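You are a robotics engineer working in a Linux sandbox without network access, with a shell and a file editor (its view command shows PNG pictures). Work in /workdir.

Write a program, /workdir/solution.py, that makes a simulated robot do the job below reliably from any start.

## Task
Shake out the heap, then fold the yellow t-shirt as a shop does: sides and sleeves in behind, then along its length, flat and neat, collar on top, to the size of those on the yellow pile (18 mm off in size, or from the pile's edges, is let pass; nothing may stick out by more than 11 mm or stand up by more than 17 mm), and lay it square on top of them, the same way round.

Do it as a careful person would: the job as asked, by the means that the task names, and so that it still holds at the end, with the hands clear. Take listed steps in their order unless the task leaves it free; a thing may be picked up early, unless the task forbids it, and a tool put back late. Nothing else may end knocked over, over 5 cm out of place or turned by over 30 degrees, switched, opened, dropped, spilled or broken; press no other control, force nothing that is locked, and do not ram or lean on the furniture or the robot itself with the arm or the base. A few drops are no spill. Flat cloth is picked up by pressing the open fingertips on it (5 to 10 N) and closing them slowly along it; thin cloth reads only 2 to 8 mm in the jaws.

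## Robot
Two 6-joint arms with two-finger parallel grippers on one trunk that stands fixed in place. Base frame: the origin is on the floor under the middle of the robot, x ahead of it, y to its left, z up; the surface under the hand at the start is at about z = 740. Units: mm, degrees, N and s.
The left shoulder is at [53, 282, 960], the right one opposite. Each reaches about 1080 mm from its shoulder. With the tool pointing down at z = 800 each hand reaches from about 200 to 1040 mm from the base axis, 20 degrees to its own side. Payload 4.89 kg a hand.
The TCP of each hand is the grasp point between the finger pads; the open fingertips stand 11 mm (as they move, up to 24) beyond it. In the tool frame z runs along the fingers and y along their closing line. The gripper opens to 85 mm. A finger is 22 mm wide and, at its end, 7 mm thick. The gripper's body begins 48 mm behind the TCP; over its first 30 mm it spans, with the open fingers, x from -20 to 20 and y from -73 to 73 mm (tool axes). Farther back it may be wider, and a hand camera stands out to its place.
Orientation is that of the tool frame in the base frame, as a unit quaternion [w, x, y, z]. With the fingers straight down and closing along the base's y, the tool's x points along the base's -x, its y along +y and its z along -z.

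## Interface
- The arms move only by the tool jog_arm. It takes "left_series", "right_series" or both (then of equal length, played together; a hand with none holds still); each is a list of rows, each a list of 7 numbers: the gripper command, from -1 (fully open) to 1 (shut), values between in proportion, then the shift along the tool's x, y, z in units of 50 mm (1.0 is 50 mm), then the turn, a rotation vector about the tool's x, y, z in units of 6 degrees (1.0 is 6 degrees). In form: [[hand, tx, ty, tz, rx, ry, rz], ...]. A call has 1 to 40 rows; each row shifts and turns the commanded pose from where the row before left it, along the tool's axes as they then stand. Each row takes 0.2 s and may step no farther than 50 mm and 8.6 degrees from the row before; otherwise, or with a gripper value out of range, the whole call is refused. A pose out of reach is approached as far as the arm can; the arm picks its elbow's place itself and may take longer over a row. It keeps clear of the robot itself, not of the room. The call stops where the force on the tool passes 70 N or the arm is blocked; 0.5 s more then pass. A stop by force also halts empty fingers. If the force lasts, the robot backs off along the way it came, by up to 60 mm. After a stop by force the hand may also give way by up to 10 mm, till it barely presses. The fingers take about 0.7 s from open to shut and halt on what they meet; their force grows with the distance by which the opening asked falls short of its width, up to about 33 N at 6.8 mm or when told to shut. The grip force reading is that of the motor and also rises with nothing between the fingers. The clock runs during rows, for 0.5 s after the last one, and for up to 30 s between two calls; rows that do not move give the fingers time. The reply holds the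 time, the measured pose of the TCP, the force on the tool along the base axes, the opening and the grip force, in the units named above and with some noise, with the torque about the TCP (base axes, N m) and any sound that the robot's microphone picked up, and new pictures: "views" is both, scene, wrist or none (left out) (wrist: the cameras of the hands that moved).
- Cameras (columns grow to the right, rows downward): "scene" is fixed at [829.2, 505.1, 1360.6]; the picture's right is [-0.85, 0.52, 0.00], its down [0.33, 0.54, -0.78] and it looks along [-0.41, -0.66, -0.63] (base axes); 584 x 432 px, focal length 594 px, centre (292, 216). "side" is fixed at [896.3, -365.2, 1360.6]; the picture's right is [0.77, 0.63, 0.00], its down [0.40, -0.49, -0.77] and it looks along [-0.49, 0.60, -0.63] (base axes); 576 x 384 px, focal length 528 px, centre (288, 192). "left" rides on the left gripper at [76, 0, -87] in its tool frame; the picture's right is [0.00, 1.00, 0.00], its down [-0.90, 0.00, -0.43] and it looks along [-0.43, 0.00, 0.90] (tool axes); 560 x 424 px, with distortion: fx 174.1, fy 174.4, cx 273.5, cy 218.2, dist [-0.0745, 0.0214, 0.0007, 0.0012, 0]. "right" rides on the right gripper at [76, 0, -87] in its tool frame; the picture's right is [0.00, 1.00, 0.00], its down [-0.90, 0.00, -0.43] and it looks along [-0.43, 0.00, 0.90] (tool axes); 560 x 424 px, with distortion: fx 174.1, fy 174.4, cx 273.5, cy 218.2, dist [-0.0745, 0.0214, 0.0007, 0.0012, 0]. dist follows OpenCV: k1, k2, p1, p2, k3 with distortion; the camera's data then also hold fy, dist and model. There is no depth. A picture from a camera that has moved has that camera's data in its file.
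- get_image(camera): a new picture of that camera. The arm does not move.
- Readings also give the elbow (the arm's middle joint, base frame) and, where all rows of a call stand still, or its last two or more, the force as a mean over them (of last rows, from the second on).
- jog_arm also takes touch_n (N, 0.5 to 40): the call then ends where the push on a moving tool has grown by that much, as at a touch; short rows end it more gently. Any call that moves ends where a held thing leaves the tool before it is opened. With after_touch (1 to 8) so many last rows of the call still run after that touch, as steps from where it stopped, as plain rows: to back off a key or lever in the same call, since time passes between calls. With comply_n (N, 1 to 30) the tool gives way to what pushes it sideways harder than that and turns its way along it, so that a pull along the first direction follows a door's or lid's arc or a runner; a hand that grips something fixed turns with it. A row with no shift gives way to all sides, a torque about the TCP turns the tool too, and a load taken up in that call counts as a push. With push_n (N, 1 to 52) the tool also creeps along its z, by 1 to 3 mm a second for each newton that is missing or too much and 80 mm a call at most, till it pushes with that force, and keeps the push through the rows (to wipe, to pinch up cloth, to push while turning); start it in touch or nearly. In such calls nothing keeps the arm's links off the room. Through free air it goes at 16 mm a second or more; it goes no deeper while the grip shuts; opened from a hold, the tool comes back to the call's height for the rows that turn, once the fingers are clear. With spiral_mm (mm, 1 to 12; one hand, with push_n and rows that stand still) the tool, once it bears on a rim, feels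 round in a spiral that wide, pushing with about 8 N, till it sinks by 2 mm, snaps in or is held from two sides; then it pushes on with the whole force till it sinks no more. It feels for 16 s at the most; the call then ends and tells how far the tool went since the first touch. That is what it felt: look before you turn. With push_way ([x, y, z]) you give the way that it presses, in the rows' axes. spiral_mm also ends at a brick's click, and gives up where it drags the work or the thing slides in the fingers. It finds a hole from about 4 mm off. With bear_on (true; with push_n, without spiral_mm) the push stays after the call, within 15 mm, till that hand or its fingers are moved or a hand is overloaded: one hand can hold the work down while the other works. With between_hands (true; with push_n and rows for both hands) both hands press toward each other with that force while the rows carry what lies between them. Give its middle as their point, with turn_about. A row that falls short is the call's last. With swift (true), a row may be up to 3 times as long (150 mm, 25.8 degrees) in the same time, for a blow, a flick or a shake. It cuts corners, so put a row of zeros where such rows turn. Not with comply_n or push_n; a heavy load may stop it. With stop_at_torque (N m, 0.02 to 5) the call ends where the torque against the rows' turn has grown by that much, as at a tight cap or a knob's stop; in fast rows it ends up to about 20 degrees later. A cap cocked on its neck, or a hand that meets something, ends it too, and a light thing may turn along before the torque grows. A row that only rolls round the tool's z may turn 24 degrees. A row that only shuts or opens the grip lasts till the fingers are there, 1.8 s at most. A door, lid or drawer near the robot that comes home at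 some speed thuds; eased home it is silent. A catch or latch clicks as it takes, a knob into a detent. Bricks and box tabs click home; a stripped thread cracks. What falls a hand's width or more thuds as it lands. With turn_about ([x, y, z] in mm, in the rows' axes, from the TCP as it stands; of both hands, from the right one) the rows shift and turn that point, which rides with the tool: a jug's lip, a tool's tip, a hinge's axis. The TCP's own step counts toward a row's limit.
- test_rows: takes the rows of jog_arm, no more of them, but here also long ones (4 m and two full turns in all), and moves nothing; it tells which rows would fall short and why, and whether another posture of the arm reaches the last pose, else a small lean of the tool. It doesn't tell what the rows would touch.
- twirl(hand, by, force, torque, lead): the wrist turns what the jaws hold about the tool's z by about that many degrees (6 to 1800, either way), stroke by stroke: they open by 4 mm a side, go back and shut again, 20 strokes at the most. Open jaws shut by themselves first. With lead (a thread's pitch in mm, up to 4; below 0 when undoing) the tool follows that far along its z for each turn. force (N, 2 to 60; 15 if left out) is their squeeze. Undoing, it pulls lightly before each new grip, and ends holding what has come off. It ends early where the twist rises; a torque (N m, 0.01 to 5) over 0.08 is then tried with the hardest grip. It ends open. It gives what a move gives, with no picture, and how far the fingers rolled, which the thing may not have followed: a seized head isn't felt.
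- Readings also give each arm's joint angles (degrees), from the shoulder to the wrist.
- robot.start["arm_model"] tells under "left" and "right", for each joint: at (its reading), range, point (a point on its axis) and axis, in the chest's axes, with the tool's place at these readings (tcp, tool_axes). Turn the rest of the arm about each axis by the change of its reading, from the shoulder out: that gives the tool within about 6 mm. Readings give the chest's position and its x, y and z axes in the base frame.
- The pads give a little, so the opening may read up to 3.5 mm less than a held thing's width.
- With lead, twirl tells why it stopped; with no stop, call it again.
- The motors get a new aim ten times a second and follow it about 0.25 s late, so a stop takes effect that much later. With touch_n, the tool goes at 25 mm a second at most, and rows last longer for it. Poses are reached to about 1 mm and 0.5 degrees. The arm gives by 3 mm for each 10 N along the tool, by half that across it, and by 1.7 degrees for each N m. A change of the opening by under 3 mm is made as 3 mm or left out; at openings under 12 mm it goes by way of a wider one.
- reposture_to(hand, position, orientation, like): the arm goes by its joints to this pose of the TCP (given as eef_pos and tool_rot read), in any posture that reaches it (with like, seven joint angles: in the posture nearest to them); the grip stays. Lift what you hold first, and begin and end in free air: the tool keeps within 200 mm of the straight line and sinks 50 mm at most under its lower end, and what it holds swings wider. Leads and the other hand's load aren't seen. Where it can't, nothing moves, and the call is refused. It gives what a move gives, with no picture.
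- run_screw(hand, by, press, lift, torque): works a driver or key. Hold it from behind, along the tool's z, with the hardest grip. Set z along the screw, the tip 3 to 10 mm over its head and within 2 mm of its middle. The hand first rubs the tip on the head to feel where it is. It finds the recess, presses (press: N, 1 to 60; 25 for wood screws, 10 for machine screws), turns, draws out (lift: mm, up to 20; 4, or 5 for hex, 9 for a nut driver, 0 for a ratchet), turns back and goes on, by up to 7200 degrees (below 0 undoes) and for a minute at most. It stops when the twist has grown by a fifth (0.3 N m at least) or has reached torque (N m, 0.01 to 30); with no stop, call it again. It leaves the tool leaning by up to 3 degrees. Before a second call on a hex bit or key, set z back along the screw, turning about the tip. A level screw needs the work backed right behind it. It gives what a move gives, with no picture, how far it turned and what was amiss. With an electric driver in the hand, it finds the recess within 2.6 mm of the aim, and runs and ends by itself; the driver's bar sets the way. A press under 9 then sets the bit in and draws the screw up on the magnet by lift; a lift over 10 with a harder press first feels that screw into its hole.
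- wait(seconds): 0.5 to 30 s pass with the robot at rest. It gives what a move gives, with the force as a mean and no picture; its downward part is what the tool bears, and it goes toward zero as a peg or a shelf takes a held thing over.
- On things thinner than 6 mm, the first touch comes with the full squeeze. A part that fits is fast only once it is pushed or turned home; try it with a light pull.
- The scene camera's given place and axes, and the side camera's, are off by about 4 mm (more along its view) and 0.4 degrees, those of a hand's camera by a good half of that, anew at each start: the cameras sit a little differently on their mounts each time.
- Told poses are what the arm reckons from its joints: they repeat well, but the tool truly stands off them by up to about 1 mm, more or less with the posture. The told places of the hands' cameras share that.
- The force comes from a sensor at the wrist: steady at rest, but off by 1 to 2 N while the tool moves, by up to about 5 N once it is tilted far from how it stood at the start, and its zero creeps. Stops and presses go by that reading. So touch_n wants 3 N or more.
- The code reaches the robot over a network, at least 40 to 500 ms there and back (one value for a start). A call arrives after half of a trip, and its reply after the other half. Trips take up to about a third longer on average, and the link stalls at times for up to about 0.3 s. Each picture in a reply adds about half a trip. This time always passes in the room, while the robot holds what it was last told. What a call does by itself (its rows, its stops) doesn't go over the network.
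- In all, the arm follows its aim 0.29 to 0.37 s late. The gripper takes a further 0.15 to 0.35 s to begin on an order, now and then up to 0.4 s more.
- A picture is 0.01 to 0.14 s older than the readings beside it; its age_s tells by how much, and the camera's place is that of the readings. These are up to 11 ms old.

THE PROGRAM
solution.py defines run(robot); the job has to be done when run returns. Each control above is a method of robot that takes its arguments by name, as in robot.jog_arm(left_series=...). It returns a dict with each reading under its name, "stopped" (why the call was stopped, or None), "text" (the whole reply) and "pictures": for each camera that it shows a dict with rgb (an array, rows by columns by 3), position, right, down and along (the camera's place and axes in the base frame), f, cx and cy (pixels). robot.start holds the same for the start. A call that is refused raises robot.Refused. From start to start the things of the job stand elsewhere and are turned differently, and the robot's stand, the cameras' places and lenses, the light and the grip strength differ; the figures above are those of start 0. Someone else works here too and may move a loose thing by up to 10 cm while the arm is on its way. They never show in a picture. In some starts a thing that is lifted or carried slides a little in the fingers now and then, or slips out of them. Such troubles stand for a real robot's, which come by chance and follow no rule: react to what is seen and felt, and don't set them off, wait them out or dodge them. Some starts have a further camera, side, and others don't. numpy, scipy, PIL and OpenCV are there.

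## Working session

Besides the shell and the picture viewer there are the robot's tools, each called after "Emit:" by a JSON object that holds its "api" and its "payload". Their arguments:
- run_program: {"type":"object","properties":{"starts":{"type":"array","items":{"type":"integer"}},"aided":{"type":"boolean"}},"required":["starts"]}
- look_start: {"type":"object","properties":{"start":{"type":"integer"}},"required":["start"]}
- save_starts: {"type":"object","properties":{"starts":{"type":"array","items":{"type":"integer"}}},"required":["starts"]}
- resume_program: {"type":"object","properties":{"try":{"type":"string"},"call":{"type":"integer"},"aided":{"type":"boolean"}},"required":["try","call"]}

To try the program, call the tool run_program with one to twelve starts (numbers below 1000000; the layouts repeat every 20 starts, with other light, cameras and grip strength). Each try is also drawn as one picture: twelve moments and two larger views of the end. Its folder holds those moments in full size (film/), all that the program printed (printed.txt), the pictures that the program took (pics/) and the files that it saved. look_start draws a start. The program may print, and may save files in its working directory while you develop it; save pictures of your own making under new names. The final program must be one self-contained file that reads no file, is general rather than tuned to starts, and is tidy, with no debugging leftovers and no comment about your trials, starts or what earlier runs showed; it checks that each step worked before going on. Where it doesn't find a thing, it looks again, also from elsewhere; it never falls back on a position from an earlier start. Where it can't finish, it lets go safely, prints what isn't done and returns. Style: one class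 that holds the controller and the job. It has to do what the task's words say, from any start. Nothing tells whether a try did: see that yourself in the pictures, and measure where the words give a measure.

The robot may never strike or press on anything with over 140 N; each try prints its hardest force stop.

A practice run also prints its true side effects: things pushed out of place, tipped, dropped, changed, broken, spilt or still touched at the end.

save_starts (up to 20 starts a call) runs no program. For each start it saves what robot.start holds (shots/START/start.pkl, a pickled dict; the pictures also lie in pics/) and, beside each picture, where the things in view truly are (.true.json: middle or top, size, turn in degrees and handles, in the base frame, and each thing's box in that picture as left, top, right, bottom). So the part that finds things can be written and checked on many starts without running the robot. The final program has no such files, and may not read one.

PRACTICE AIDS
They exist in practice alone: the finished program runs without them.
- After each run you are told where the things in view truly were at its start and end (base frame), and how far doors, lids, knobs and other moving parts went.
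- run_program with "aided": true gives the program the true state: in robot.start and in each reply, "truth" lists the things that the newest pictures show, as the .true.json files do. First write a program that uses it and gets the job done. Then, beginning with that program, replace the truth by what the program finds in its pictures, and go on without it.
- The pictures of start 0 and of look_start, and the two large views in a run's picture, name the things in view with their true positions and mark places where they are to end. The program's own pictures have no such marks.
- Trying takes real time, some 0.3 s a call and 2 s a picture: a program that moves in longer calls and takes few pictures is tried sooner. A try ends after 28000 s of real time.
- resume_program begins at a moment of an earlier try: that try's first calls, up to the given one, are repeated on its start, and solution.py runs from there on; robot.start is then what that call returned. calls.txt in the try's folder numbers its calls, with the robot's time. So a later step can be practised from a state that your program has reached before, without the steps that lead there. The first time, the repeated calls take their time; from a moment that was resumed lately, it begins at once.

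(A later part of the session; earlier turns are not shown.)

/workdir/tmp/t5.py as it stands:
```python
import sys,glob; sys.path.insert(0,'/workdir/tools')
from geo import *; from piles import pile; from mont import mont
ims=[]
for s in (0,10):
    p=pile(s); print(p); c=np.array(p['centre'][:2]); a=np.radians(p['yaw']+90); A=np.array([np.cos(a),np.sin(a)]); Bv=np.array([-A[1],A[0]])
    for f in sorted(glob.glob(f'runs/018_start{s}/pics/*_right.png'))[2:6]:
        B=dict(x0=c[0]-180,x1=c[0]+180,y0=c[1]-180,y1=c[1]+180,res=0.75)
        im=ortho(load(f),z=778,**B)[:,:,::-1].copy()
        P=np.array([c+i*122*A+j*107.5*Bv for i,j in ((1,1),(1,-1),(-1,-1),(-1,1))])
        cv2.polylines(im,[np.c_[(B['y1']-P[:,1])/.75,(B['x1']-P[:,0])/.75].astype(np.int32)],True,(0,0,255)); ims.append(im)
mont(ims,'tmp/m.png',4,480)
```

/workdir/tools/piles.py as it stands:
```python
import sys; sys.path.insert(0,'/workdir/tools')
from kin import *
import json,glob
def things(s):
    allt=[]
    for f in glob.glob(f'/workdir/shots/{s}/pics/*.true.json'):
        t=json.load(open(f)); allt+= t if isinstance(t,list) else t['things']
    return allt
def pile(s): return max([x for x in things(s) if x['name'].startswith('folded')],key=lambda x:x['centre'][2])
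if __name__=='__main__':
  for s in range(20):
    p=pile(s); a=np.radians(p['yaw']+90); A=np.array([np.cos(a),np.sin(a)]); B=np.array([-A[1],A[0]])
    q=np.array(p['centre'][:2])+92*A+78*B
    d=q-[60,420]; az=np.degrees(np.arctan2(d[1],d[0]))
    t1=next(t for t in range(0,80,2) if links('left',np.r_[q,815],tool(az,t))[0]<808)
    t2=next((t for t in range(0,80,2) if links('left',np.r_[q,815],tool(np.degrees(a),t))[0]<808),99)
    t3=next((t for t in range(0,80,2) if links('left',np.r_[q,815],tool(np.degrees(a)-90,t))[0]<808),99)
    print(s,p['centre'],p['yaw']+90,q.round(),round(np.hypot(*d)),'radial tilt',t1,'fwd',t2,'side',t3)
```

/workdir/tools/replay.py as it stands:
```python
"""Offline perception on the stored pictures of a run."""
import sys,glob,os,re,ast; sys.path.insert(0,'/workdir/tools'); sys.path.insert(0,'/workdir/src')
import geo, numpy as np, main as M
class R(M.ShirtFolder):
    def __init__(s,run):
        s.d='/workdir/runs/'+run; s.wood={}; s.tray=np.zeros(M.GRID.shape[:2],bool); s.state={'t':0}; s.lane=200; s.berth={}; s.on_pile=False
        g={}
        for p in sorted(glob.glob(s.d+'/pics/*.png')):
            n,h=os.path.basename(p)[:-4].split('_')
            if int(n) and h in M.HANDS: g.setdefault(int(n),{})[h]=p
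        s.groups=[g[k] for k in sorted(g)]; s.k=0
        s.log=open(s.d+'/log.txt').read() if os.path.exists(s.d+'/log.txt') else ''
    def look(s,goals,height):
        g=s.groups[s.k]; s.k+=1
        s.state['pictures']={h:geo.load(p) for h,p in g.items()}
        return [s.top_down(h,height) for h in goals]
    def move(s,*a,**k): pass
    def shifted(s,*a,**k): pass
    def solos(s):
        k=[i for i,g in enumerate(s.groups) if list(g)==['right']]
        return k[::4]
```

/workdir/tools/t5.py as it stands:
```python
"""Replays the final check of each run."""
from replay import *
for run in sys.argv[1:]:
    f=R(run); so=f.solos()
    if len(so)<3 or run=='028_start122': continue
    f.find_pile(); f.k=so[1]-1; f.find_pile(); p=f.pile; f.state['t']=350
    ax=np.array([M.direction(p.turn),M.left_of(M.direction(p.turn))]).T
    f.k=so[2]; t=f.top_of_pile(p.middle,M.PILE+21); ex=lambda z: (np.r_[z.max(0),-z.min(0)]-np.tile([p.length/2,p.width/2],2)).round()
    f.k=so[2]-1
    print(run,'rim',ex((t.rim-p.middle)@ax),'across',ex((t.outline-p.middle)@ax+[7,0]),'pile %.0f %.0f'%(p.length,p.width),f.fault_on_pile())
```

```bash
cd /workdir && python tools/final.py tmp/f1.png 029_start140 029_start141 029_start142 029_start143 029_start144 029_start145 && python tools/final.py tmp/f2.png 029_start146 029_start147 029_start148 029_start149 029_start150 029_start151; cd tools && python t5.py 029_start140 029_start141 029_start142 029_start143 029_start144 029_start145 029_start146 029_start147 029_start148 029_start149 029_start150 029_start151
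```

```text
029_start140 median 15 p90 22 p99 53
029_start141 median 18 p90 26 p99 49
029_start142 median 22 p90 27 p99 54
029_start143 median 18 p90 24 p99 53
029_start144 median 22 p90 27 p99 54
029_start145 median 25 p90 34 p99 54
029_start146 median 20 p90 28 p99 50
029_start147 median 20 p90 25 p99 48
029_start148 median 23 p90 28 p99 40
029_start149 median 19 p90 25 p99 52
029_start150 median 22 p90 30 p99 52
029_start151 median 18 p90 23 p99 46
029_start140 rim [12. 18. 19. 17.] across [ 8. 10. 10. 15.] pile 236 208 None
029_start141 rim [10.  1.  6. 13.] across [-2. -1. -2. 12.] pile 237 209 None
029_start142 rim [ 9.  0.  8. 13.] across [ 1. -3.  0. 11.] pile 239 210 None
029_start143 rim [ 8. -1. 10. 20.] across [-2. -4.  1.  9.] pile 235 208 the shirt juts out over the pile
029_start144 rim [ 9.  1. 12.  6.] across [3. 1. 5. 1.] pile 239 211 None
029_start145 rim [ 4. -0.  9. 16.] across [-2.  1.  2. 12.] pile 240 214 None
029_start146 rim [ 8.  0. 10.  7.] across [-3.  1.  1.  4.] pile 237 212 None
029_start147 rim [ 9. 18. 10. 13.] across [ 4. 16.  2.  9.] pile 239 210 None
029_start148 rim [12.  0.  4.  9.] across [-4.  0. -3.  6.] pile 239 212 None
029_start149 rim [ 7.  6. 15. 22.] across [-1.  2.  7. 15.] pile 235 207 the shirt juts out over the pile
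029_start150 rim [11.  3.  6.  9.] across [-1.  3. -4.  8.] pile 238 211 None
029_start151 rim [-8.  4. 20. 14.] across [-9.  1. 12. 13.] pile 236 209 the shirt juts out over the pile
```

```bash
cd /workdir && cat tools/final.py tools/t5.py tools/replay.py; ls runs/029_start140 runs/029_start140/film
```

```text
"""usage: final.py out run... : the end state: stereo top view, height map and two raw views; the true pile's box in white"""
import sys,glob,re,ast,os; sys.path.insert(0,'/workdir/tools')
from height import *
from piles import pile
rows=[]
for r in sys.argv[2:]:
    d='runs/'+r; log=open(d+'/log.txt').read() if os.path.exists(d+'/log.txt') else ''
    m=re.findall(r"PILE (\{.*\})",log); P=ast.literal_eval(m[0]) if m else pile(int(r.split('start')[1])%20)
    if P['centre'][2]<770: P=pile(int(r.split('start')[1])%20)
    c=np.array(P['centre'][:2]); turn=P['yaw']+90; t=np.radians(turn); a=np.array([np.cos(t),np.sin(t)]); l=np.array([-a[1],a[0]])
    solo=[q for q in sorted(glob.glob(d+'/pics/*_right.png')) if not os.path.exists(q.replace('_right','_left'))]; G=int(os.environ.get('G',-1)); cams=[load(q) for q in (solo[-4:] if G<0 else solo[4*G:4*G+4])]
    H,S,im=sweep(cams,c,turn,np.arange(780,840,1.0))
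    col=cv2.applyColorMap(np.clip((H-785)*255/45,0,255).astype('u1'),cv2.COLORMAP_TURBO); col[S<0.1]=0
    core=H[35:165,40:160][S[35:165,40:160]>0.1]-785
    s='%s median %.0f p90 %.0f p99 %.0f'%(r,np.median(core),np.percentile(core,90),np.percentile(core,99))
    m=re.findall(r"PATTED .*? (\{.*\})",log) if G==3 else re.findall(r"DONE t=\d+ (\{.*\})",log)
    if m:
        T=ast.literal_eval(m[0]); K=(np.array(T['corners']+[T['neck']])[:,:2]-c)@np.array([a,l]).T
        s+=' | top %.0f corners %s neck %s'%(T['top_z']-785,K[:4].round().astype(int).tolist(),K[4].round())
    print(s)
    ims=[cv2.resize(x,(300,300),interpolation=cv2.INTER_CUBIC) for x in (im[:,:,::-1].copy(),col)]
    for x in ims: cv2.rectangle(x,(150-107,150-122),(150+107,150+122),(255,255,255),1)
    cv2.putText(ims[0],r,(3,14),0,0.5,(255,255,255),1)
    for cam in (cams[0],cams[2],cams[3]):
        u,v=project(cam,np.array([[np.r_[c,805]]])); u,v=float(u[0,0]),float(v[0,0]); h=130
        ims.append(cv2.warpAffine(cam['rgb'][:,:,::-1],np.array([[150/h,0,150-u*150/h],[0,150/h,150-v*150/h]]),(300,300),flags=cv2.INTER_CUBIC))
    rows.append(np.hstack(ims))
cv2.imwrite(sys.argv[1],np.vstack(rows))
"""Replays the final check of each run."""
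from replay import *
for run in sys.argv[1:]:
    f=R(run); so=f.solos()
    if len(so)<3 or run=='028_start122': continue
    f.find_pile(); f.k=so[1]-1; f.find_pile(); p=f.pile; f.state['t']=350
    ax=np.array([M.direction(p.turn),M.left_of(M.direction(p.turn))]).T
    f.k=so[2]; t=f.top_of_pile(p.middle,M.PILE+21); ex=lambda z: (np.r_[z.max(0),-z.min(0)]-np.tile([p.length/2,p.width/2],2)).round()
    f.k=so[2]-1
    print(run,'rim',ex((t.rim-p.middle)@ax),'across',ex((t.outline-p.middle)@ax+[7,0]),'pile %.0f %.0f'%(p.length,p.width),f.fault_on_pile())
"""Offline perception on the stored pictures of a run."""
import sys,glob,os,re,ast; sys.path.insert(0,'/workdir/tools'); sys.path.insert(0,'/workdir/src')
import geo, numpy as np, main as M
class R(M.ShirtFolder):
    def __init__(s,run):
        s.d='/workdir/runs/'+run; s.wood={}; s.tray=np.zeros(M.GRID.shape[:2],bool); s.state={'t':0}; s.lane=200; s.berth={}; s.on_pile=False
        g={}
        for p in sorted(glob.glob(s.d+'/pics/*.png')):
            n,h=os.path.basename(p)[:-4].split('_')
            if int(n) and h in M.HANDS: g.setdefault(int(n),{})[h]=p
        s.groups=[g[k] for k in sorted(g)]; s.k=0
        s.log=open(s.d+'/log.txt').read() if os.path.exists(s.d+'/log.txt') else ''
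    def look(s,goals,height):
        g=s.groups[s.k]; s.k+=1
        s.state['pictures']={h:geo.load(p) for h,p in g.items()}
        return [s.top_down(h,height) for h in goals]
    def move(s,*a,**k): pass
    def shifted(s,*a,**k): pass
    def solos(s):
        k=[i for i,g in enumerate(s.groups) if list(g)==['right']]
        return k[::4]
runs/029_start140:
calls.txt
film
film.png
pics
printed.txt
solution.py

runs/029_start140/film:
00_0s.png
01_21s.png
02_40s.png
03_73s.png
04_93s.png
05_118s.png
06_157s.png
07_190s.png
08_228s.png
09_274s.png
10_328s.png
11_392s.png
```

View /workdir/tmp/f1.png

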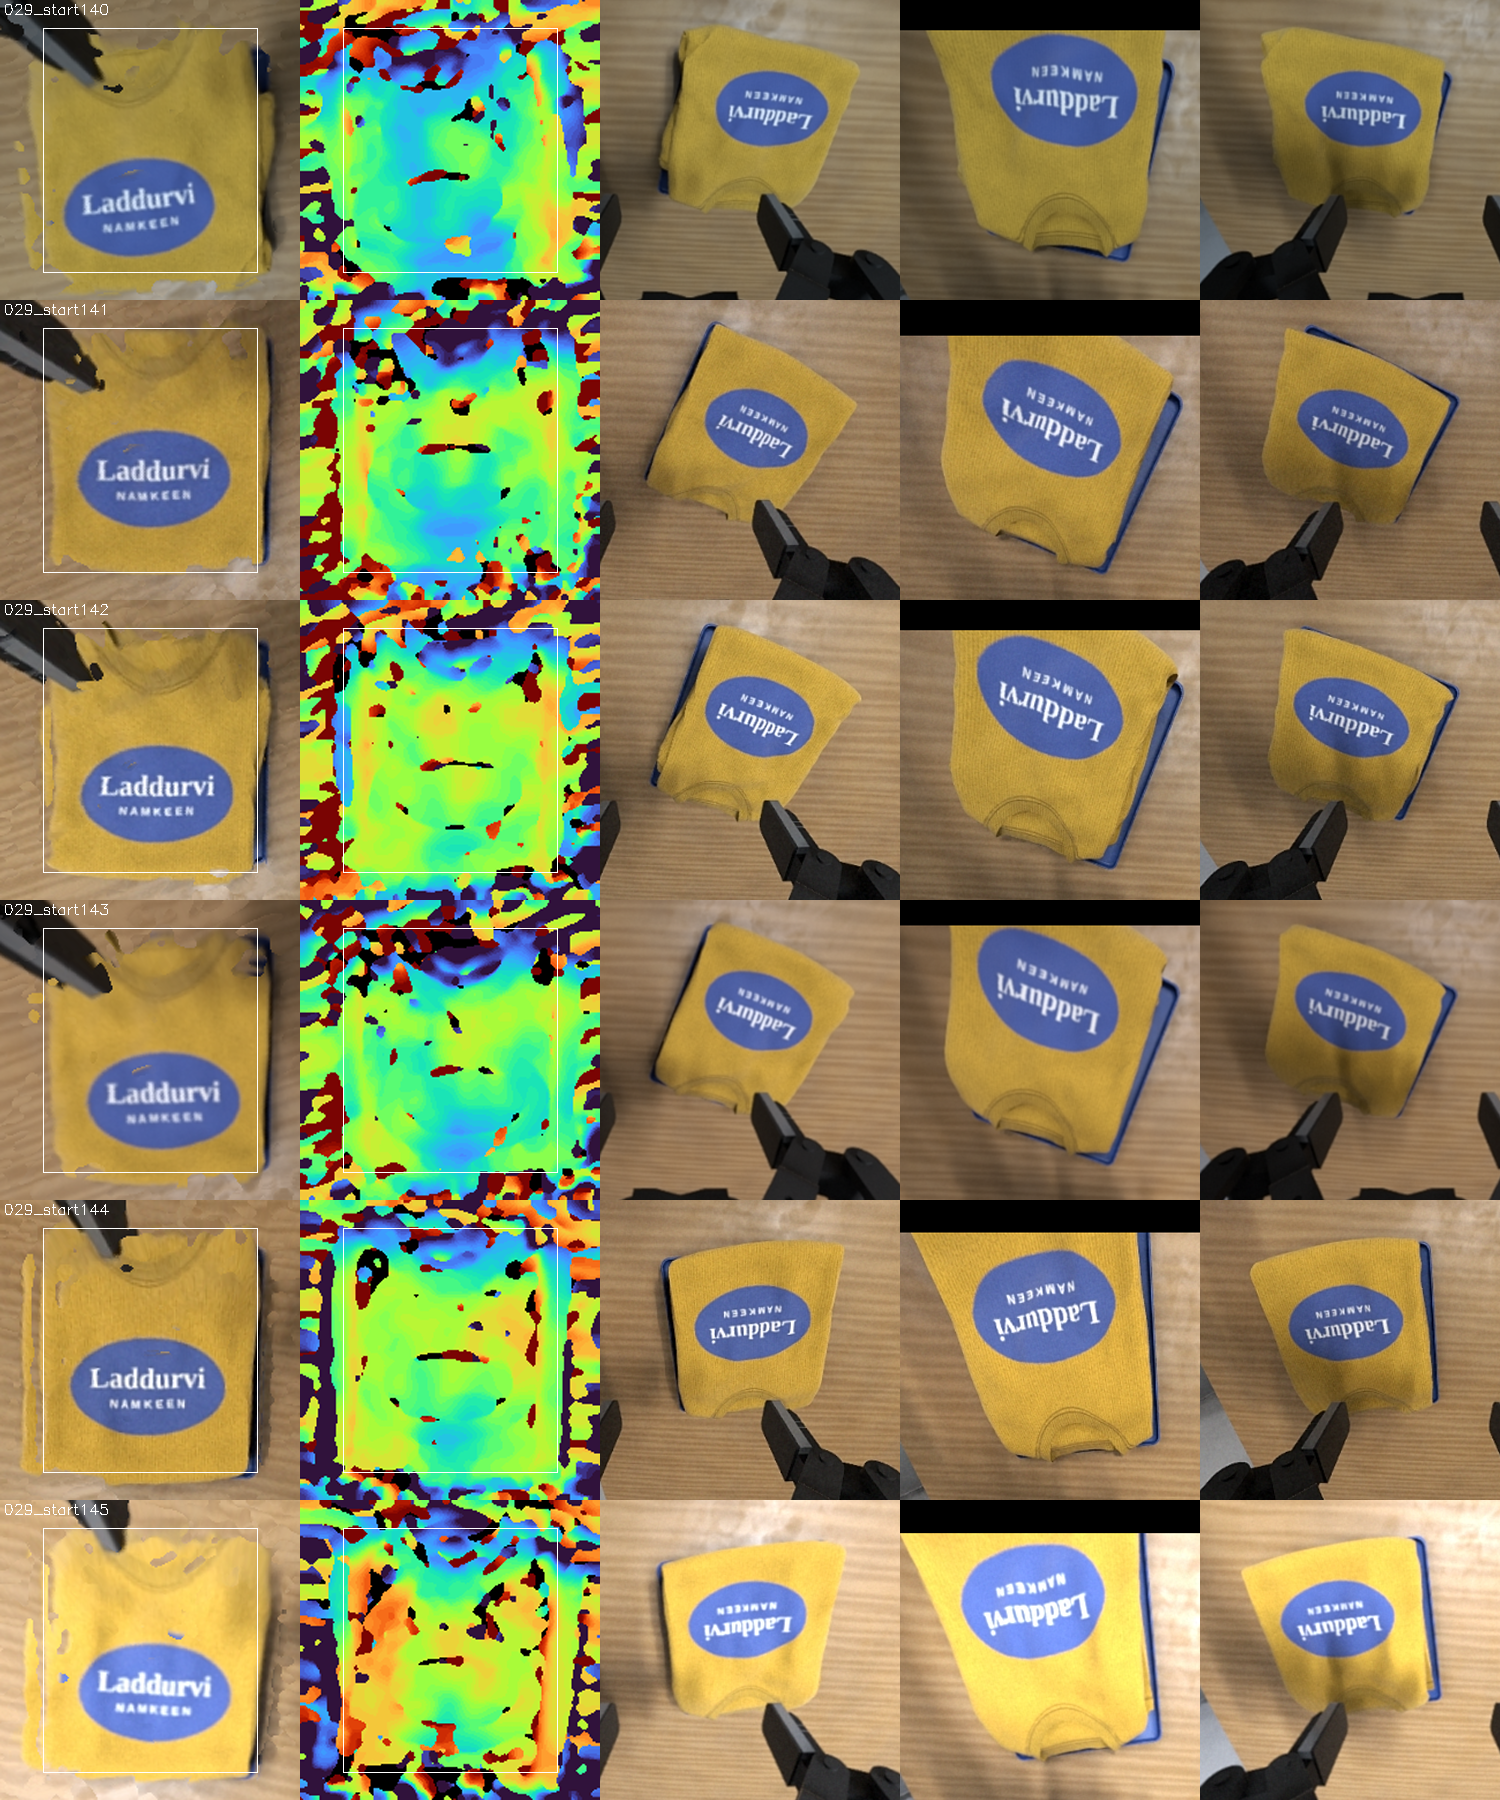

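View /workdir/tmp/f2.png

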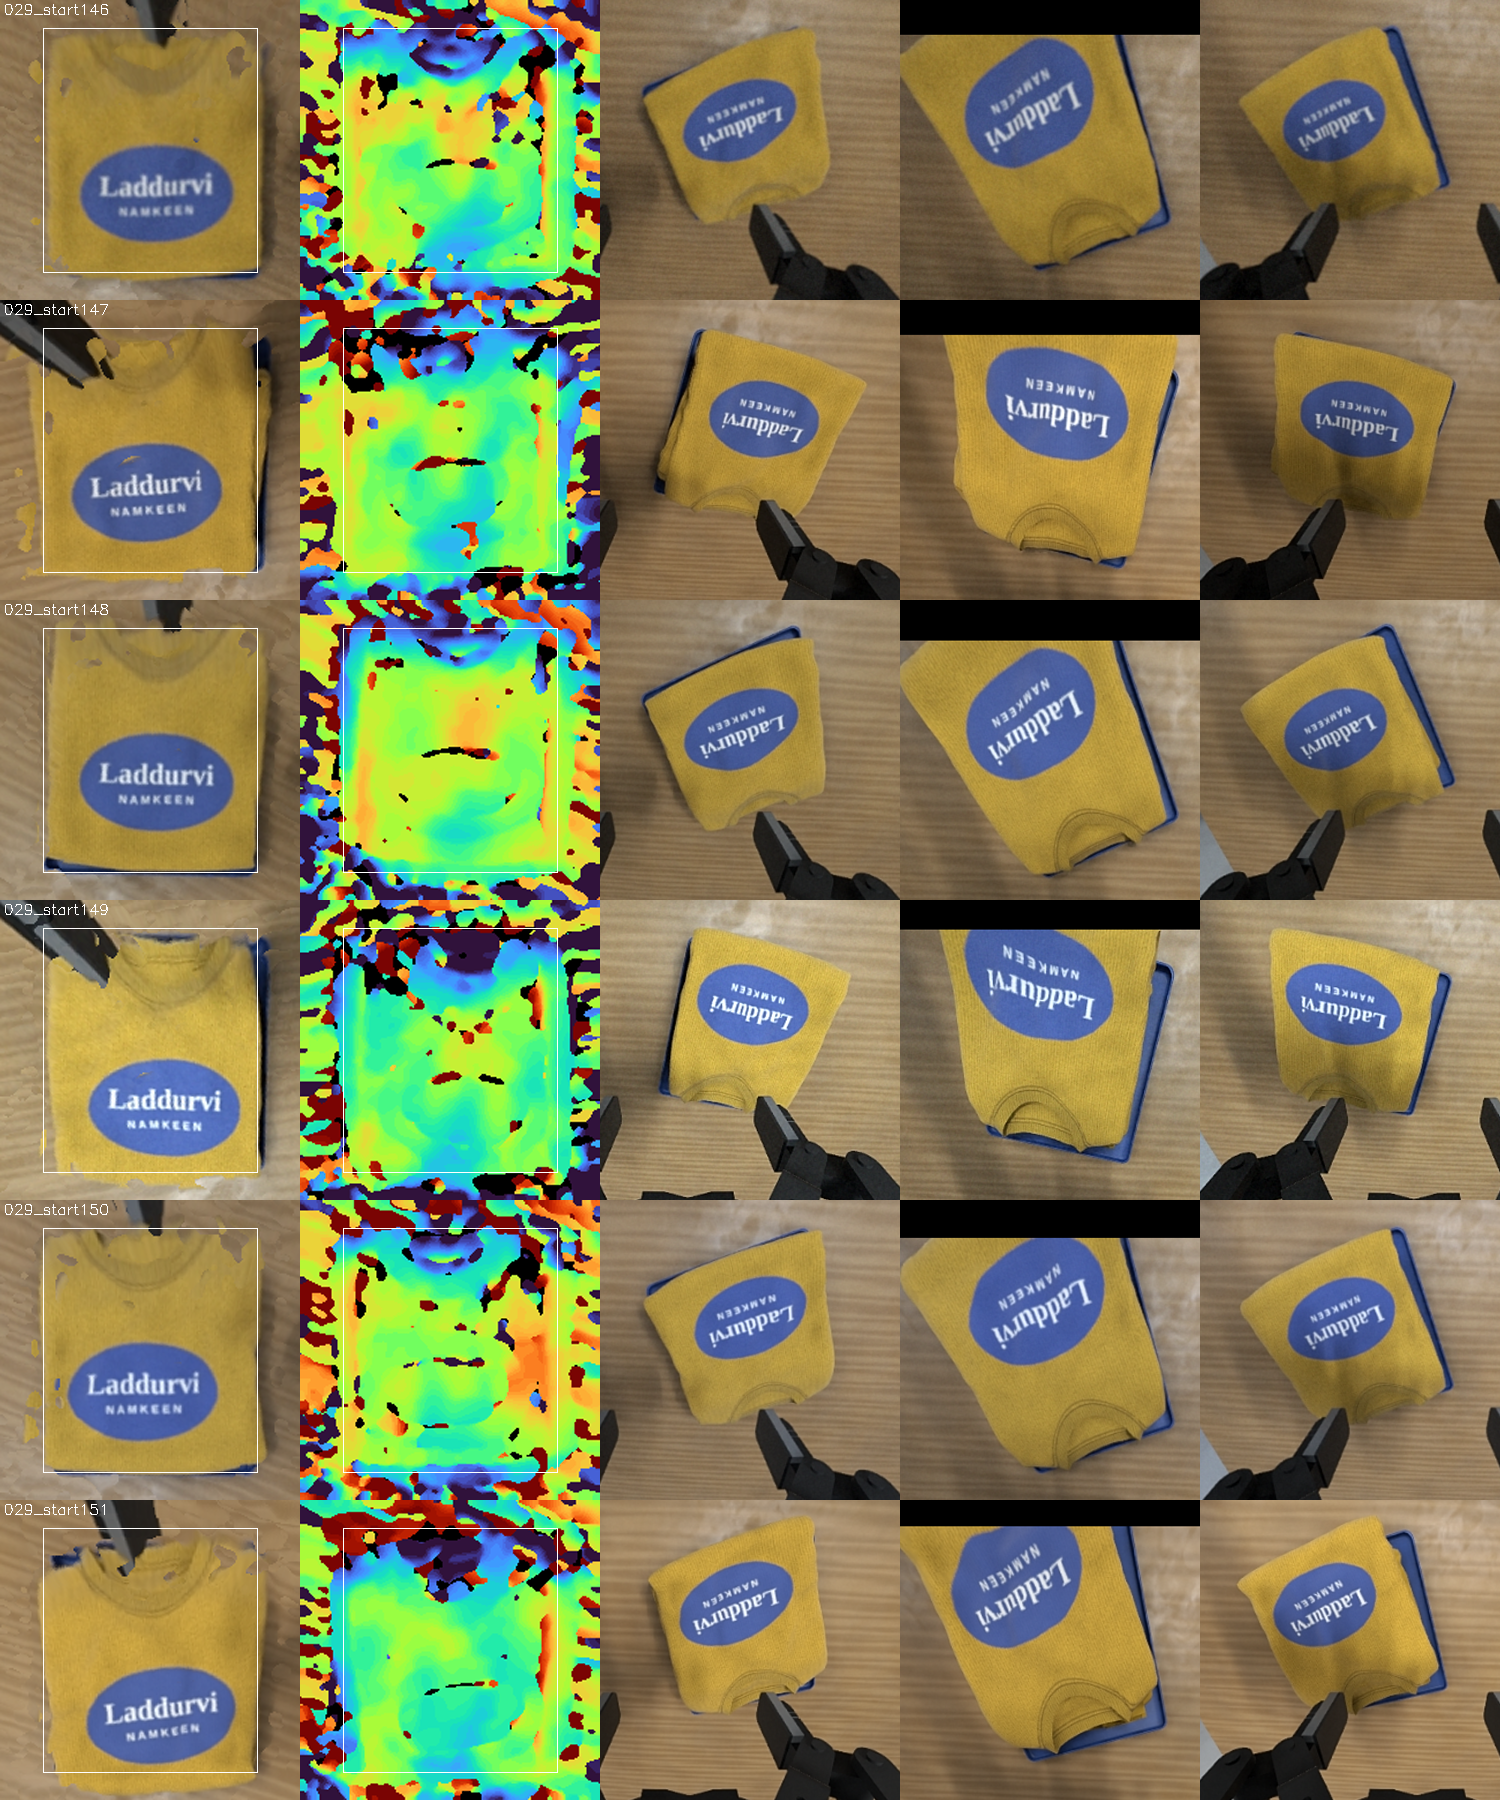

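```bash
cd /workdir && cat src/debug.py && cat tools/bias3.py && cat tools/height.py && grep -n "LAY\|HANG\|PATTED\|STACK" runs/028_start131/log.txt | cut -c1-600
```

```text
# ======== development only ========
import time, traceback
T0 = time.time()
LOG = open("log.txt", "w")
_print = print
def _log(*a):
    _print(*a, file=LOG, flush=True)
def _truth(self):
    for t in self.state.get("truth") or []:
        if t["name"] == "yellow t-shirt":
            return {k: t.get(k) for k in ("own_corners", "neck", "top_z", "lies_open", "corners")}
def _fmt(v):
    if isinstance(v, SimpleNamespace):
        return {k: _fmt(x) for k, x in vars(v).items() if not (isinstance(x, np.ndarray) and x.size > 12)}
    if isinstance(v, np.ndarray): return v.round(2 if abs(v).max() <= 1 else 0).tolist() if 0 < v.size < 13 else "arr"
    if isinstance(v, (float, np.floating)): return round(float(v), 2)
    if isinstance(v, (list, tuple)): return [_fmt(x) for x in v]
    if isinstance(v, dict): return {k: _fmt(x) for k, x in v.items()}
    return v if not isinstance(v, np.bool_) else bool(v)
CALLS = [0]
CAP = 680
def _wrap(name, before=True, after=True, truth=False):
    if name not in ShirtFolder.__dict__: return
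    f = ShirtFolder.__dict__[name]
    static = isinstance(f, staticmethod)
    g = f.__func__ if static else f
    def w(self, *a, **k):
        if before: _log(f"[t={self.state['t']:.0f} c{CALLS[0]}] > {name}", _fmt([x for x in a if not isinstance(x, SimpleNamespace)]), _fmt(k) or "")
        r = g(*a, **k) if static else g(self, *a, **k)
        if after: _log(f"[t={self.state['t']:.0f} c{CALLS[0]}] < {name}", _fmt(r), *(("w", self.state["left_width"], self.state["right_width"],
                        "aim", _fmt(self.aim["left"][:3]), _fmt(self.aim["right"][:3])) if name in ("pinch", "stretch") else ()), (_truth(self) or "") if truth else "")
        return r
    setattr(ShirtFolder, name, w)
_jog = ShirtFolder.jog
def jog(self, series, **o):
    CALLS[0] += 1
    if self.state["t"] > CAP: raise TimeoutError("dev cap")
    try:
        _jog(self, series, **o)
    finally:
        if (self.state["stopped"] and "touch_n" not in o) or "out of reach" in self.state["text"]:
            _log("   STOP c%d" % CALLS[0], self.state["stopped"], [l for l in self.state["text"].split("\n") if "reach" in l], self.state["left_wrist_force"], self.state["right_wrist_force"])
ShirtFolder.jog = jog
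for n in ("take_by_far_corners", "take_by_trailing_corner", "lay_sideways", "take_by_sleeves", "fold_side", "fold_length", "stack", "let_go", "take_off_pile"):
    _wrap(n, after=False)
for n in ("pinch", "stretch", "find_body", "find_sides", "measure_flat", "measure_pile", "lies_ready", "measure_packet"):
    _wrap(n, before=False)
for n in ("find_shirt", "look_at_folded", "fault_on_pile"):
    _wrap(n, before=False, truth=True)
_th = ShirtFolder.take_hold
def take_hold(self, hands, sweep=None, least=0.6):
    if least > 2: _log("   HOLD", {h: self.aim_in_reach()[h].round().tolist() for h in hands})
    return _th(self, hands, sweep, least)
ShirtFolder.take_hold = take_hold
_rl = ShirtFolder.release
def release(self, hands, *legs, **k):
    if not self.holding: _log("   EMPTY", self.state["left_width"], self.state["right_width"])
    return _rl(self, hands, *legs, **k)
ShirtFolder.release = release
_tp = ShirtFolder.top_of_pile
def top_of_pile(self, middle, height):
    top = _tp(self, middle, height); outline, logo = top.outline, top.logo
    if self.on_pile:
        p = self.pile; axes = np.array([direction(p.turn), left_of(direction(p.turn))]).T
        o = (outline - p.middle) @ axes + [7, 0]
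        _log("   EDGES", (np.array([o.max(0), -o.min(0)]) - [p.length / 2, p.width / 2]).round().tolist(), "rot %.1f" % fit_rectangle(o, 0.0).turn, "logo %.2f" % (len(logo) / len(p.logo)), ((logo.mean(0) - p.logo.mean(0)) @ axes).round() if len(logo) else "")
        o = (top.rim - p.middle) @ axes; _log('   RIM', (np.array([o.max(0), -o.min(0)]) - [p.length / 2, p.width / 2]).round().tolist())
    return top
ShirtFolder.top_of_pile = top_of_pile
_cs = ShirtFolder.check_sides
def check_sides(self, shirt, flat):
    at = flat.collar @ flat.ahead
    found = np.array([edges(shirt.points, flat.ahead, at + s - 12, at + s + 12) for s in (60, 140, 240, 330, 415)])
    chest = found[:3].mean(0)
    _log("   SIDES width-pile %.0f" % (np.ptp(chest) - self.pile.width), ((found - chest) * [-1, 1]).round().T.tolist(), "slack %.1f" % self.slack())
    _cs(self, shirt, flat)
ShirtFolder.check_sides = check_sides
_mp = ShirtFolder.measure_packet
def measure_packet(self, shirt, ahead):
    p = fit_rectangle(shirt.points, heading(ahead))
    across = (shirt.points - p.middle) @ left_of(direction(p.turn))
    _log("   PACKET L %.0f W %.0f out %.0f pile %.0f %.0f" % (p.length, p.width, abs(across).max() - p.width / 2, self.pile.length, self.pile.width))
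    return _mp(self, shirt, ahead)
ShirtFolder.measure_packet = measure_packet
_arch = ShirtFolder.arch
def arch(self, goals, height, tilt, lean, stroke):
    legs = _arch(self, goals, height, tilt, lean, stroke)
    self.arches = getattr(self, "arches", []) + [(tilt, lean, legs)]
    return legs
ShirtFolder.arch = arch
_roomy = ShirtFolder.roomy
def roomy(self, choices, enough=12.0):
    self.arches = []
    legs = _roomy(self, choices, enough)
    for tilt, lean, l in self.arches:
        if l is legs: _log("   ARCH tilt", tilt, "lean", lean, "room %.0f" % self.room_along(legs))
    return legs
ShirtFolder.roomy = roomy
def print(*a):
    _print(*a); _log("PRINT", *a)

def run(robot):
    f = ShirtFolder(robot)
    try:
        f.work()
        _log("DONE t=%.0f" % f.state["t"], _truth(f))
    except TimeoutError as e:
        print("CAP", e)
    except Exception:
        traceback.print_exc()
    _log("END t=%.0f" % f.state["t"], _truth(f))
    piles = [t for t in f.state.get("truth") or [] if t["name"].startswith("folded")]
    if piles: _log("PILE", max(piles, key=lambda t: t["centre"][2]))
import sys,re,ast,glob,os,numpy as np
sys.path.insert(0,'/workdir/tools')
from fake import *
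import main as M
from main import *
f=ShirtFolder(Fake(10))
rows=[]
for d in sorted(sum([glob.glob('runs/%s_start*'%b) for b in sys.argv[1:]],[])):
    log=open(d+'/log.txt').read()
    m=re.findall(r"PILE (\{.*\})",log); e=re.findall(r"< fault_on_pile .*? (\{.*\})",log)
    if not m or not e: continue
    P=ast.literal_eval(m[0]); T=ast.literal_eval(e[0])
    if P['centre'][2]<770: continue
    log=log[:log.index('< fault_on_pile')]
    c=np.array(P['centre'][:2]); t=P['yaw']+90; a=direction(t); l=left_of(a)
    K=(np.array(T['corners'])[:,:2]-c)@np.array([a,l]).T; N=(np.array(T['neck'])[:2]-c)@np.array([a,l]).T
    q={(k[0]>0,k[1]>0):k for k in K}
    if len(q)<4: continue
    fl,fr,cl,cr=q[(False,True)],q[(False,False)],q[(True,True)],q[(True,False)]
    mp=ast.literal_eval(re.findall(r"< measure_pile (\{.*?\})",log)[-1]); pk=ast.literal_eval(re.findall(r"< measure_packet (\{.*?\})",log)[-1])
    pin=re.findall(r"< pinch True w ([\d.]+) ([\d.]+) aim (\[.*?\]) (\[.*?\])",log)[-1]
    L,R=np.array(eval(pin[2])),np.array(eval(pin[3])); ah=direction(pk['turn']); span=np.linalg.norm(L-R)
    ask=np.degrees((R-L)[:2]@ah/span); off=((L+R)[:2]/2-pk['middle'])@left_of(ah)
    new=int(d[5:8])>=28; mid=np.array(mp['middle'])
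    turn=mp['turn']-(0.02*(mid[1]+300) if new else 0); way=direction(turn); hturn=turn-ask*(0.5 if new else 1)
    fold=mid+(18+3*new-pk['length']/2)*way+(off+3*new)*left_of(way)
    steps = ((240, 255, 0.6), (227, 210, 0.6), (175, 158, 0.6), (58, 53, 0.8), (0, 15, 1), (-25, 45, 1), (-28, 105, 0.5))
    stances = ((22, (15, 10), 28), (15, (25, 10), 28), (15, (25, 10), 14), (10, (30, 5), 12), (0, (30, 0), 0))
    f.aim=pair((600,60),310,span,0,0,(12,12))
    ch=[[pair(fold + max(along, -back) * way, PILE + up, span + 20 * (along < 0), hturn, share * pitch, leans) for along, up, share in steps] for pitch, leans, back in stances]
    legs=f.roomy(ch,25); k=[i for i,x in enumerate(ch) if x is legs][0]
    T4=lambda j:{h:(in_reach(h,legs[j][h])[4:]@np.array([a,l]).T).round() for h in HANDS}
    base=fold-off*left_of(way)+(pk['length']/2-18)*way   # commanded middle
    cm=(base-c)@np.array([a,l]).T; dt=(turn-t+180)%360-180; dh=(hturn-t+180)%360-180
    latF,latC=(fl[1]+fr[1])/2,(cl[1]+cr[1]+2*N[1])/4
    rows.append([latF-cm[1]+np.radians(dt)*110,latC-cm[1]-np.radians(dt)*110,(fl[0]+fr[0])/2-cm[0]+pk['length']/2,N[0]-cm[0]-pk['length']/2,c[0]-540,c[1]+300,ask,dh-dt,k,(t+180)%360-180,pk['turn']>0,off])
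    print(d[5:].ljust(13),c,'t%4.0f'%((t+180)%360-180),'st',k,'touch',*T4(1).values(),'end',*T4(4).values(),'ask%5.1f off%3.0f'%(ask,off),'res',np.round(rows[-1][:4]))
R=np.array(rows); np.save('tmp/bias.npy',R)
for j,name in enumerate(('latFold','latCollar','alongFold','alongNeck')):
  for cols in ([],[4],[4,5],[4,6],[4,5,6],[4,5,6,7],[4,6,9],[4,6,10],[4,6,11]):
    X=np.c_[np.ones(len(R)),R[:,cols]]; b=np.linalg.lstsq(X,R[:,j],rcond=None)[0]; print(name,cols,b.round(3),'rms %.2f'%(R[:,j]-X@b).std())
"""usage: height.py out run... : plane-sweep height map of the pile at the end"""
import sys,glob,re,ast; sys.path.insert(0,'/workdir/tools')
from geo import *
def sweep(cams,c,turn,zs,res=1.5,half=150,win=5.0):
    t=np.radians(turn); a=np.array([np.cos(t),np.sin(t)]); l=np.array([-a[1],a[0]])
    s=np.arange(half,-half,-res); P=c+s[:,None,None]*a+s[None,:,None]*l
    feats=[]
    for cam in cams:
        g=np.log(cam['rgb'].astype('f4').sum(2)+20)
        d=cv2.GaussianBlur(g,(0,0),0.8)-cv2.GaussianBlur(g,(0,0),4)
        feats.append(d/np.sqrt(cv2.GaussianBlur(d*d,(0,0),4)+1e-5))
    vol=[]
    for z in zs:
        W=[];M=[]
        for cam,f in zip(cams,feats):
            u,v=project(cam,np.dstack([P,np.full(P.shape[:2],z)]))
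            W.append(cv2.remap(f,u.astype('f4'),v.astype('f4'),cv2.INTER_LINEAR)); M.append(((u>0)&(v>0)&(u<559)&(v<423)).astype('f4'))
        sc=0;n=1e-3
        for i in range(len(W)):
            for j in range(i):
                m=M[i]*M[j]; sc=sc+W[i]*W[j]*m; n=n+m
        vol.append(cv2.GaussianBlur((sc/n).astype('f4'),(0,0),win/res))
    vol=np.array(vol); k=vol.argmax(0)
    H=zs[k]; cam=cams[0]; u,v=project(cam,np.dstack([P,cv2.medianBlur(H.astype('f4'),5)]))
    return H,vol.max(0),cv2.remap(cam['rgb'],u.astype('f4'),v.astype('f4'),cv2.INTER_LINEAR)
if __name__=='__main__':
    cols=[]
    for r in sys.argv[2:]:
        d='runs/'+r; log=open(d+'/log.txt').read()
        p=ast.literal_eval(re.findall(r"< measure_pile (\{.*\})",log)[0]); c=np.array(p['middle'])
        cams=[load(q) for q in sorted(glob.glob(d+'/pics/*_right.png'))[-4:]]
        H,S,im=sweep(cams,c,p['turn'],np.arange(780,835,1.0))
        col=cv2.applyColorMap(np.clip((H-785)*255/45,0,255).astype('u1'),cv2.COLORMAP_TURBO); col[S<0.1]=0
        core=H[35:165,40:160][S[35:165,40:160]>0.1]-785
        print(r,'median',np.median(core),'p90',np.percentile(core,90),'p99',np.percentile(core,99),re.findall(r"DONE.*'top_z': (\d+)",log))
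        cols.append(cv2.resize(np.vstack([im[:,:,::-1],col]),None,fx=1.5,fy=1.5))
    cv2.imwrite(sys.argv[1],np.hstack(cols))
```

View /workdir/runs/029_start151/film.png

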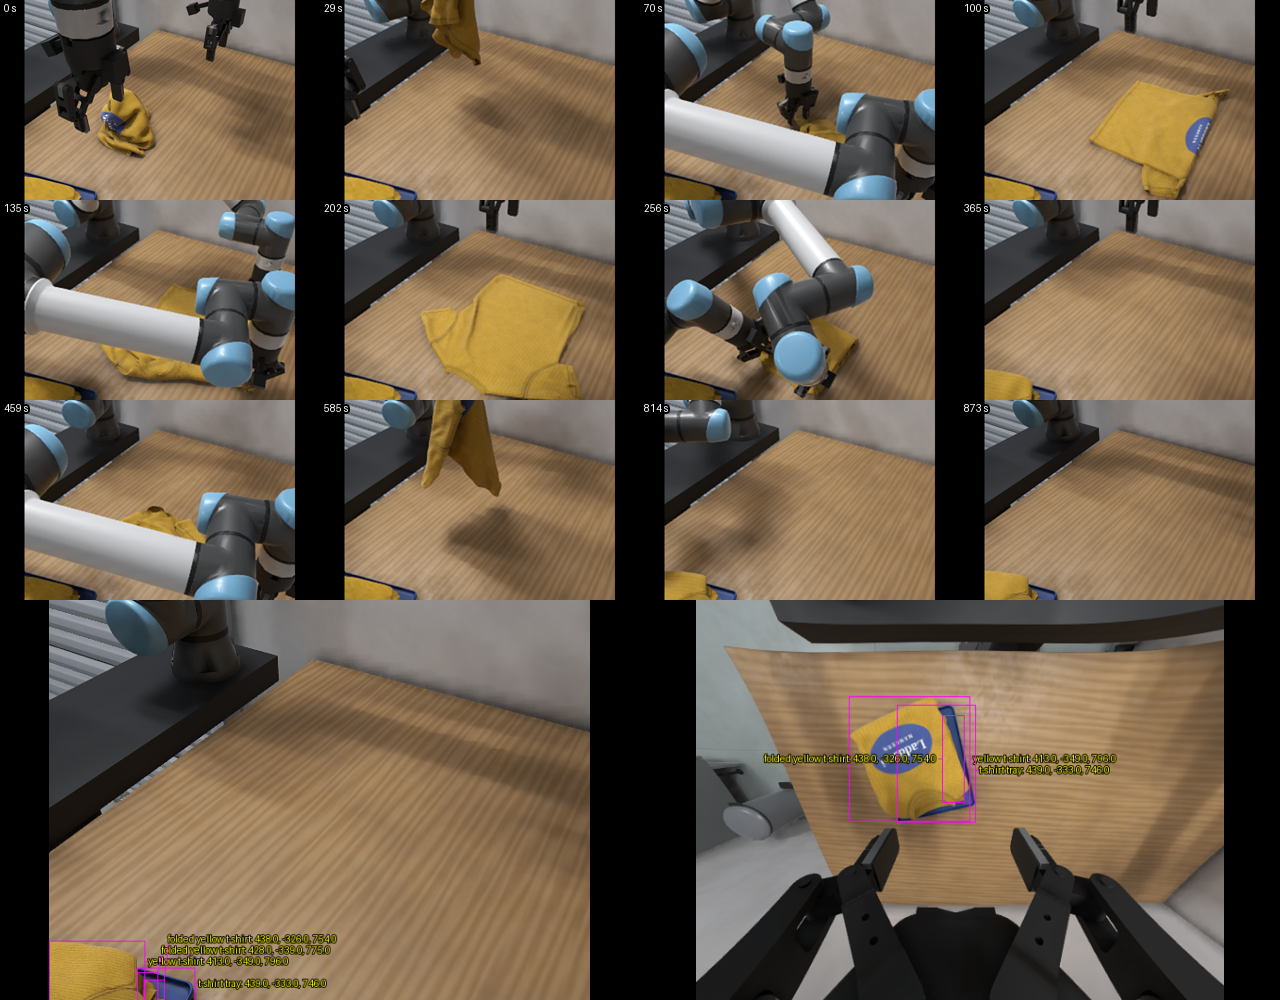

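```bash
cd /workdir && grep -n "fault_on_pile\|^PILE\|EDGES\|RIM" runs/028_start12[0-4]/log.txt | cut -c1-520; cat runs/029_start140/calls.txt | tail -25 | cut -c1-200; cat tools/piles.py; cat tools/fake.py | head -60
```

```text
runs/028_start122/log.txt:140:PILE {'name': 'folded yellow t-shirt', 'centre': [606.0, -213.0, 775.0], 'size': [215.0, 244.0, 21.0], 'yaw': -110.0, 'tilt': 0, 'foot_top_z': [765.0, 785.0]}
runs/028_start123/log.txt:72:   EDGES [[3.0, 7.0], [5.0, -5.0]] rot 1.3 logo 0.96 [18.  6.]
runs/028_start123/log.txt:73:[t=351 c98] < fault_on_pile None {'own_corners': [[685.0, -290.0, 791.0], [645.0, -382.0, 790.0], [635.0, -280.0, 792.0], [607.0, -320.0, 801.0]], 'neck': [711.0, -319.0, 785.0], 'top_z': 814.0, 'lies_open': 0.3, 'corners': [[447.0, -347.0, 801.0], [673.0, -414.0, 791.0], [727.0, -217.0, 778.0], [509.0, -156.0, 795.0]]}
runs/028_start123/log.txt:77:PILE {'name': 'folded yellow t-shirt', 'centre': [590.0, -295.0, 775.0], 'size': [215.0, 244.0, 21.0], 'yaw': -111.0, 'tilt': 0, 'foot_top_z': [765.0, 785.0]}
runs/028_start124/log.txt:94:   EDGES [[-2.0, 9.0], [6.0, 1.0]] rot 2.1 logo 0.97 [17.  7.]
runs/028_start124/log.txt:95:[t=439 c121] < fault_on_pile None {'own_corners': [[630.0, -332.0, 788.0], [665.0, -473.0, 787.0], [588.0, -371.0, 796.0], [594.0, -431.0, 796.0]], 'neck': [681.0, -372.0, 785.0], 'top_z': 812.0, 'lies_open': 0.31, 'corners': [[427.0, -321.0, 794.0], [469.0, -529.0, 806.0], [681.0, -493.0, 787.0], [648.0, -276.0, 781.0]]}
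runs/028_start124/log.txt:99:PILE {'name': 'folded yellow t-shirt', 'centre': [562.0, -413.0, 775.0], 'size': [215.0, 244.0, 21.0], 'yaw': -83.0, 'tilt': 0, 'foot_top_z': [765.0, 785.0]}
78 293.2 s jog_arm
79 295.8 s jog_arm
80 300.1 s jog_arm
81 302.7 s jog_arm
82 304.7 s jog_arm
83 306.8 s jog_arm
84 308.7 s jog_arm
85 311.7 s jog_arm
86 318.7 s jog_arm
87 322.0 s jog_arm
88 327.6 s jog_arm
89 331.7 s jog_arm
90 335.6 s jog_arm
91 338.3 s jog_arm
92 342.4 s jog_arm
93 351.9 s jog_arm
94 360.7 s jog_arm
95 369.5 s jog_arm
96 377.8 s jog_arm
97 381.0 s jog_arm
98 384.7 s jog_arm
99 386.6 s jog_arm
100 388.7 s jog_arm
101 390.7 s jog_arm
102 392.3 s jog_arm
import sys; sys.path.insert(0,'/workdir/tools')
from kin import *
import json,glob
def things(s):
    allt=[]
    for f in glob.glob(f'/workdir/shots/{s}/pics/*.true.json'):
        t=json.load(open(f)); allt+= t if isinstance(t,list) else t['things']
    return allt
def pile(s): return max([x for x in things(s) if x['name'].startswith('folded')],key=lambda x:x['centre'][2])
if __name__=='__main__':
  for s in range(20):
    p=pile(s); a=np.radians(p['yaw']+90); A=np.array([np.cos(a),np.sin(a)]); B=np.array([-A[1],A[0]])
    q=np.array(p['centre'][:2])+92*A+78*B
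    d=q-[60,420]; az=np.degrees(np.arctan2(d[1],d[0]))
    t1=next(t for t in range(0,80,2) if links('left',np.r_[q,815],tool(az,t))[0]<808)
    t2=next((t for t in range(0,80,2) if links('left',np.r_[q,815],tool(np.degrees(a),t))[0]<808),99)
    t3=next((t for t in range(0,80,2) if links('left',np.r_[q,815],tool(np.degrees(a)-90,t))[0]<808),99)
    print(s,p['centre'],p['yaw']+90,q.round(),round(np.hypot(*d)),'radial tilt',t1,'fwd',t2,'side',t3)
"""Kinematic stand-in for the robot: checks rows, reach and joint limits, draws a given outline."""
import sys,pickle; sys.path.insert(0,'/workdir/tools'); sys.path.insert(0,'/workdir/src')
import numpy as np, kin
from scipy.spatial.transform import Rotation as Rot
class Fake:
    class Refused(Exception): pass
    def __init__(s,start=0,verbose=True):
        s.start=pickle.load(open(f'/workdir/shots/{start}/start.pkl','rb')); s.st=dict(s.start); s.t=0; s.verbose=verbose
        s.q={h:np.array(s.start[h+'_joint angles'])[kin.IDX] for h in ('left','right')}
    def jog_arm(s,**k):
        for h in ('left','right'):
            rows=k.get(h+'_series')
            if rows is None: continue
            assert 1<=len(rows)<=40
            p=np.array(s.st[h+'_eef_pos'],float); w,x,y,z=s.st[h+'_tool_rot']; R=Rot.from_quat([x,y,z,w]).as_matrix(); m=3 if k.get('swift') else 1
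            worst=0;jump=0
            for r in rows:
                r=np.array(r,float); assert abs(r[0])<=1 and np.linalg.norm(r[1:4])<=m and np.linalg.norm(r[4:])*6<=8.6*m,r
                p=p+R@r[1:4]*50; R=R@Rot.from_rotvec(r[4:]*6,degrees=True).as_matrix()
                q,e=kin.ik(h,p,R,s.q[h]); worst=max(worst,e); jump=max(jump,abs(q-s.q[h]).max()); s.q[h]=q
            if worst>2 or jump>25*m: print('  !!',h,'ik err %.0f jump %.0f'%(worst,jump),p.round(),s.q[h].round())
            x,y,z,w=Rot.from_matrix(R).as_quat(); s.st[h+'_eef_pos']=p.tolist(); s.st[h+'_tool_rot']=[w,x,y,z]
            s.st[h+'_width']=max(6,(1-rows[-1][0])*42.5); n=len(rows)
        s.t+=n*0.2+1.0; s.st['t']=s.t; s.st['stopped']=None
        return dict(s.st)
```

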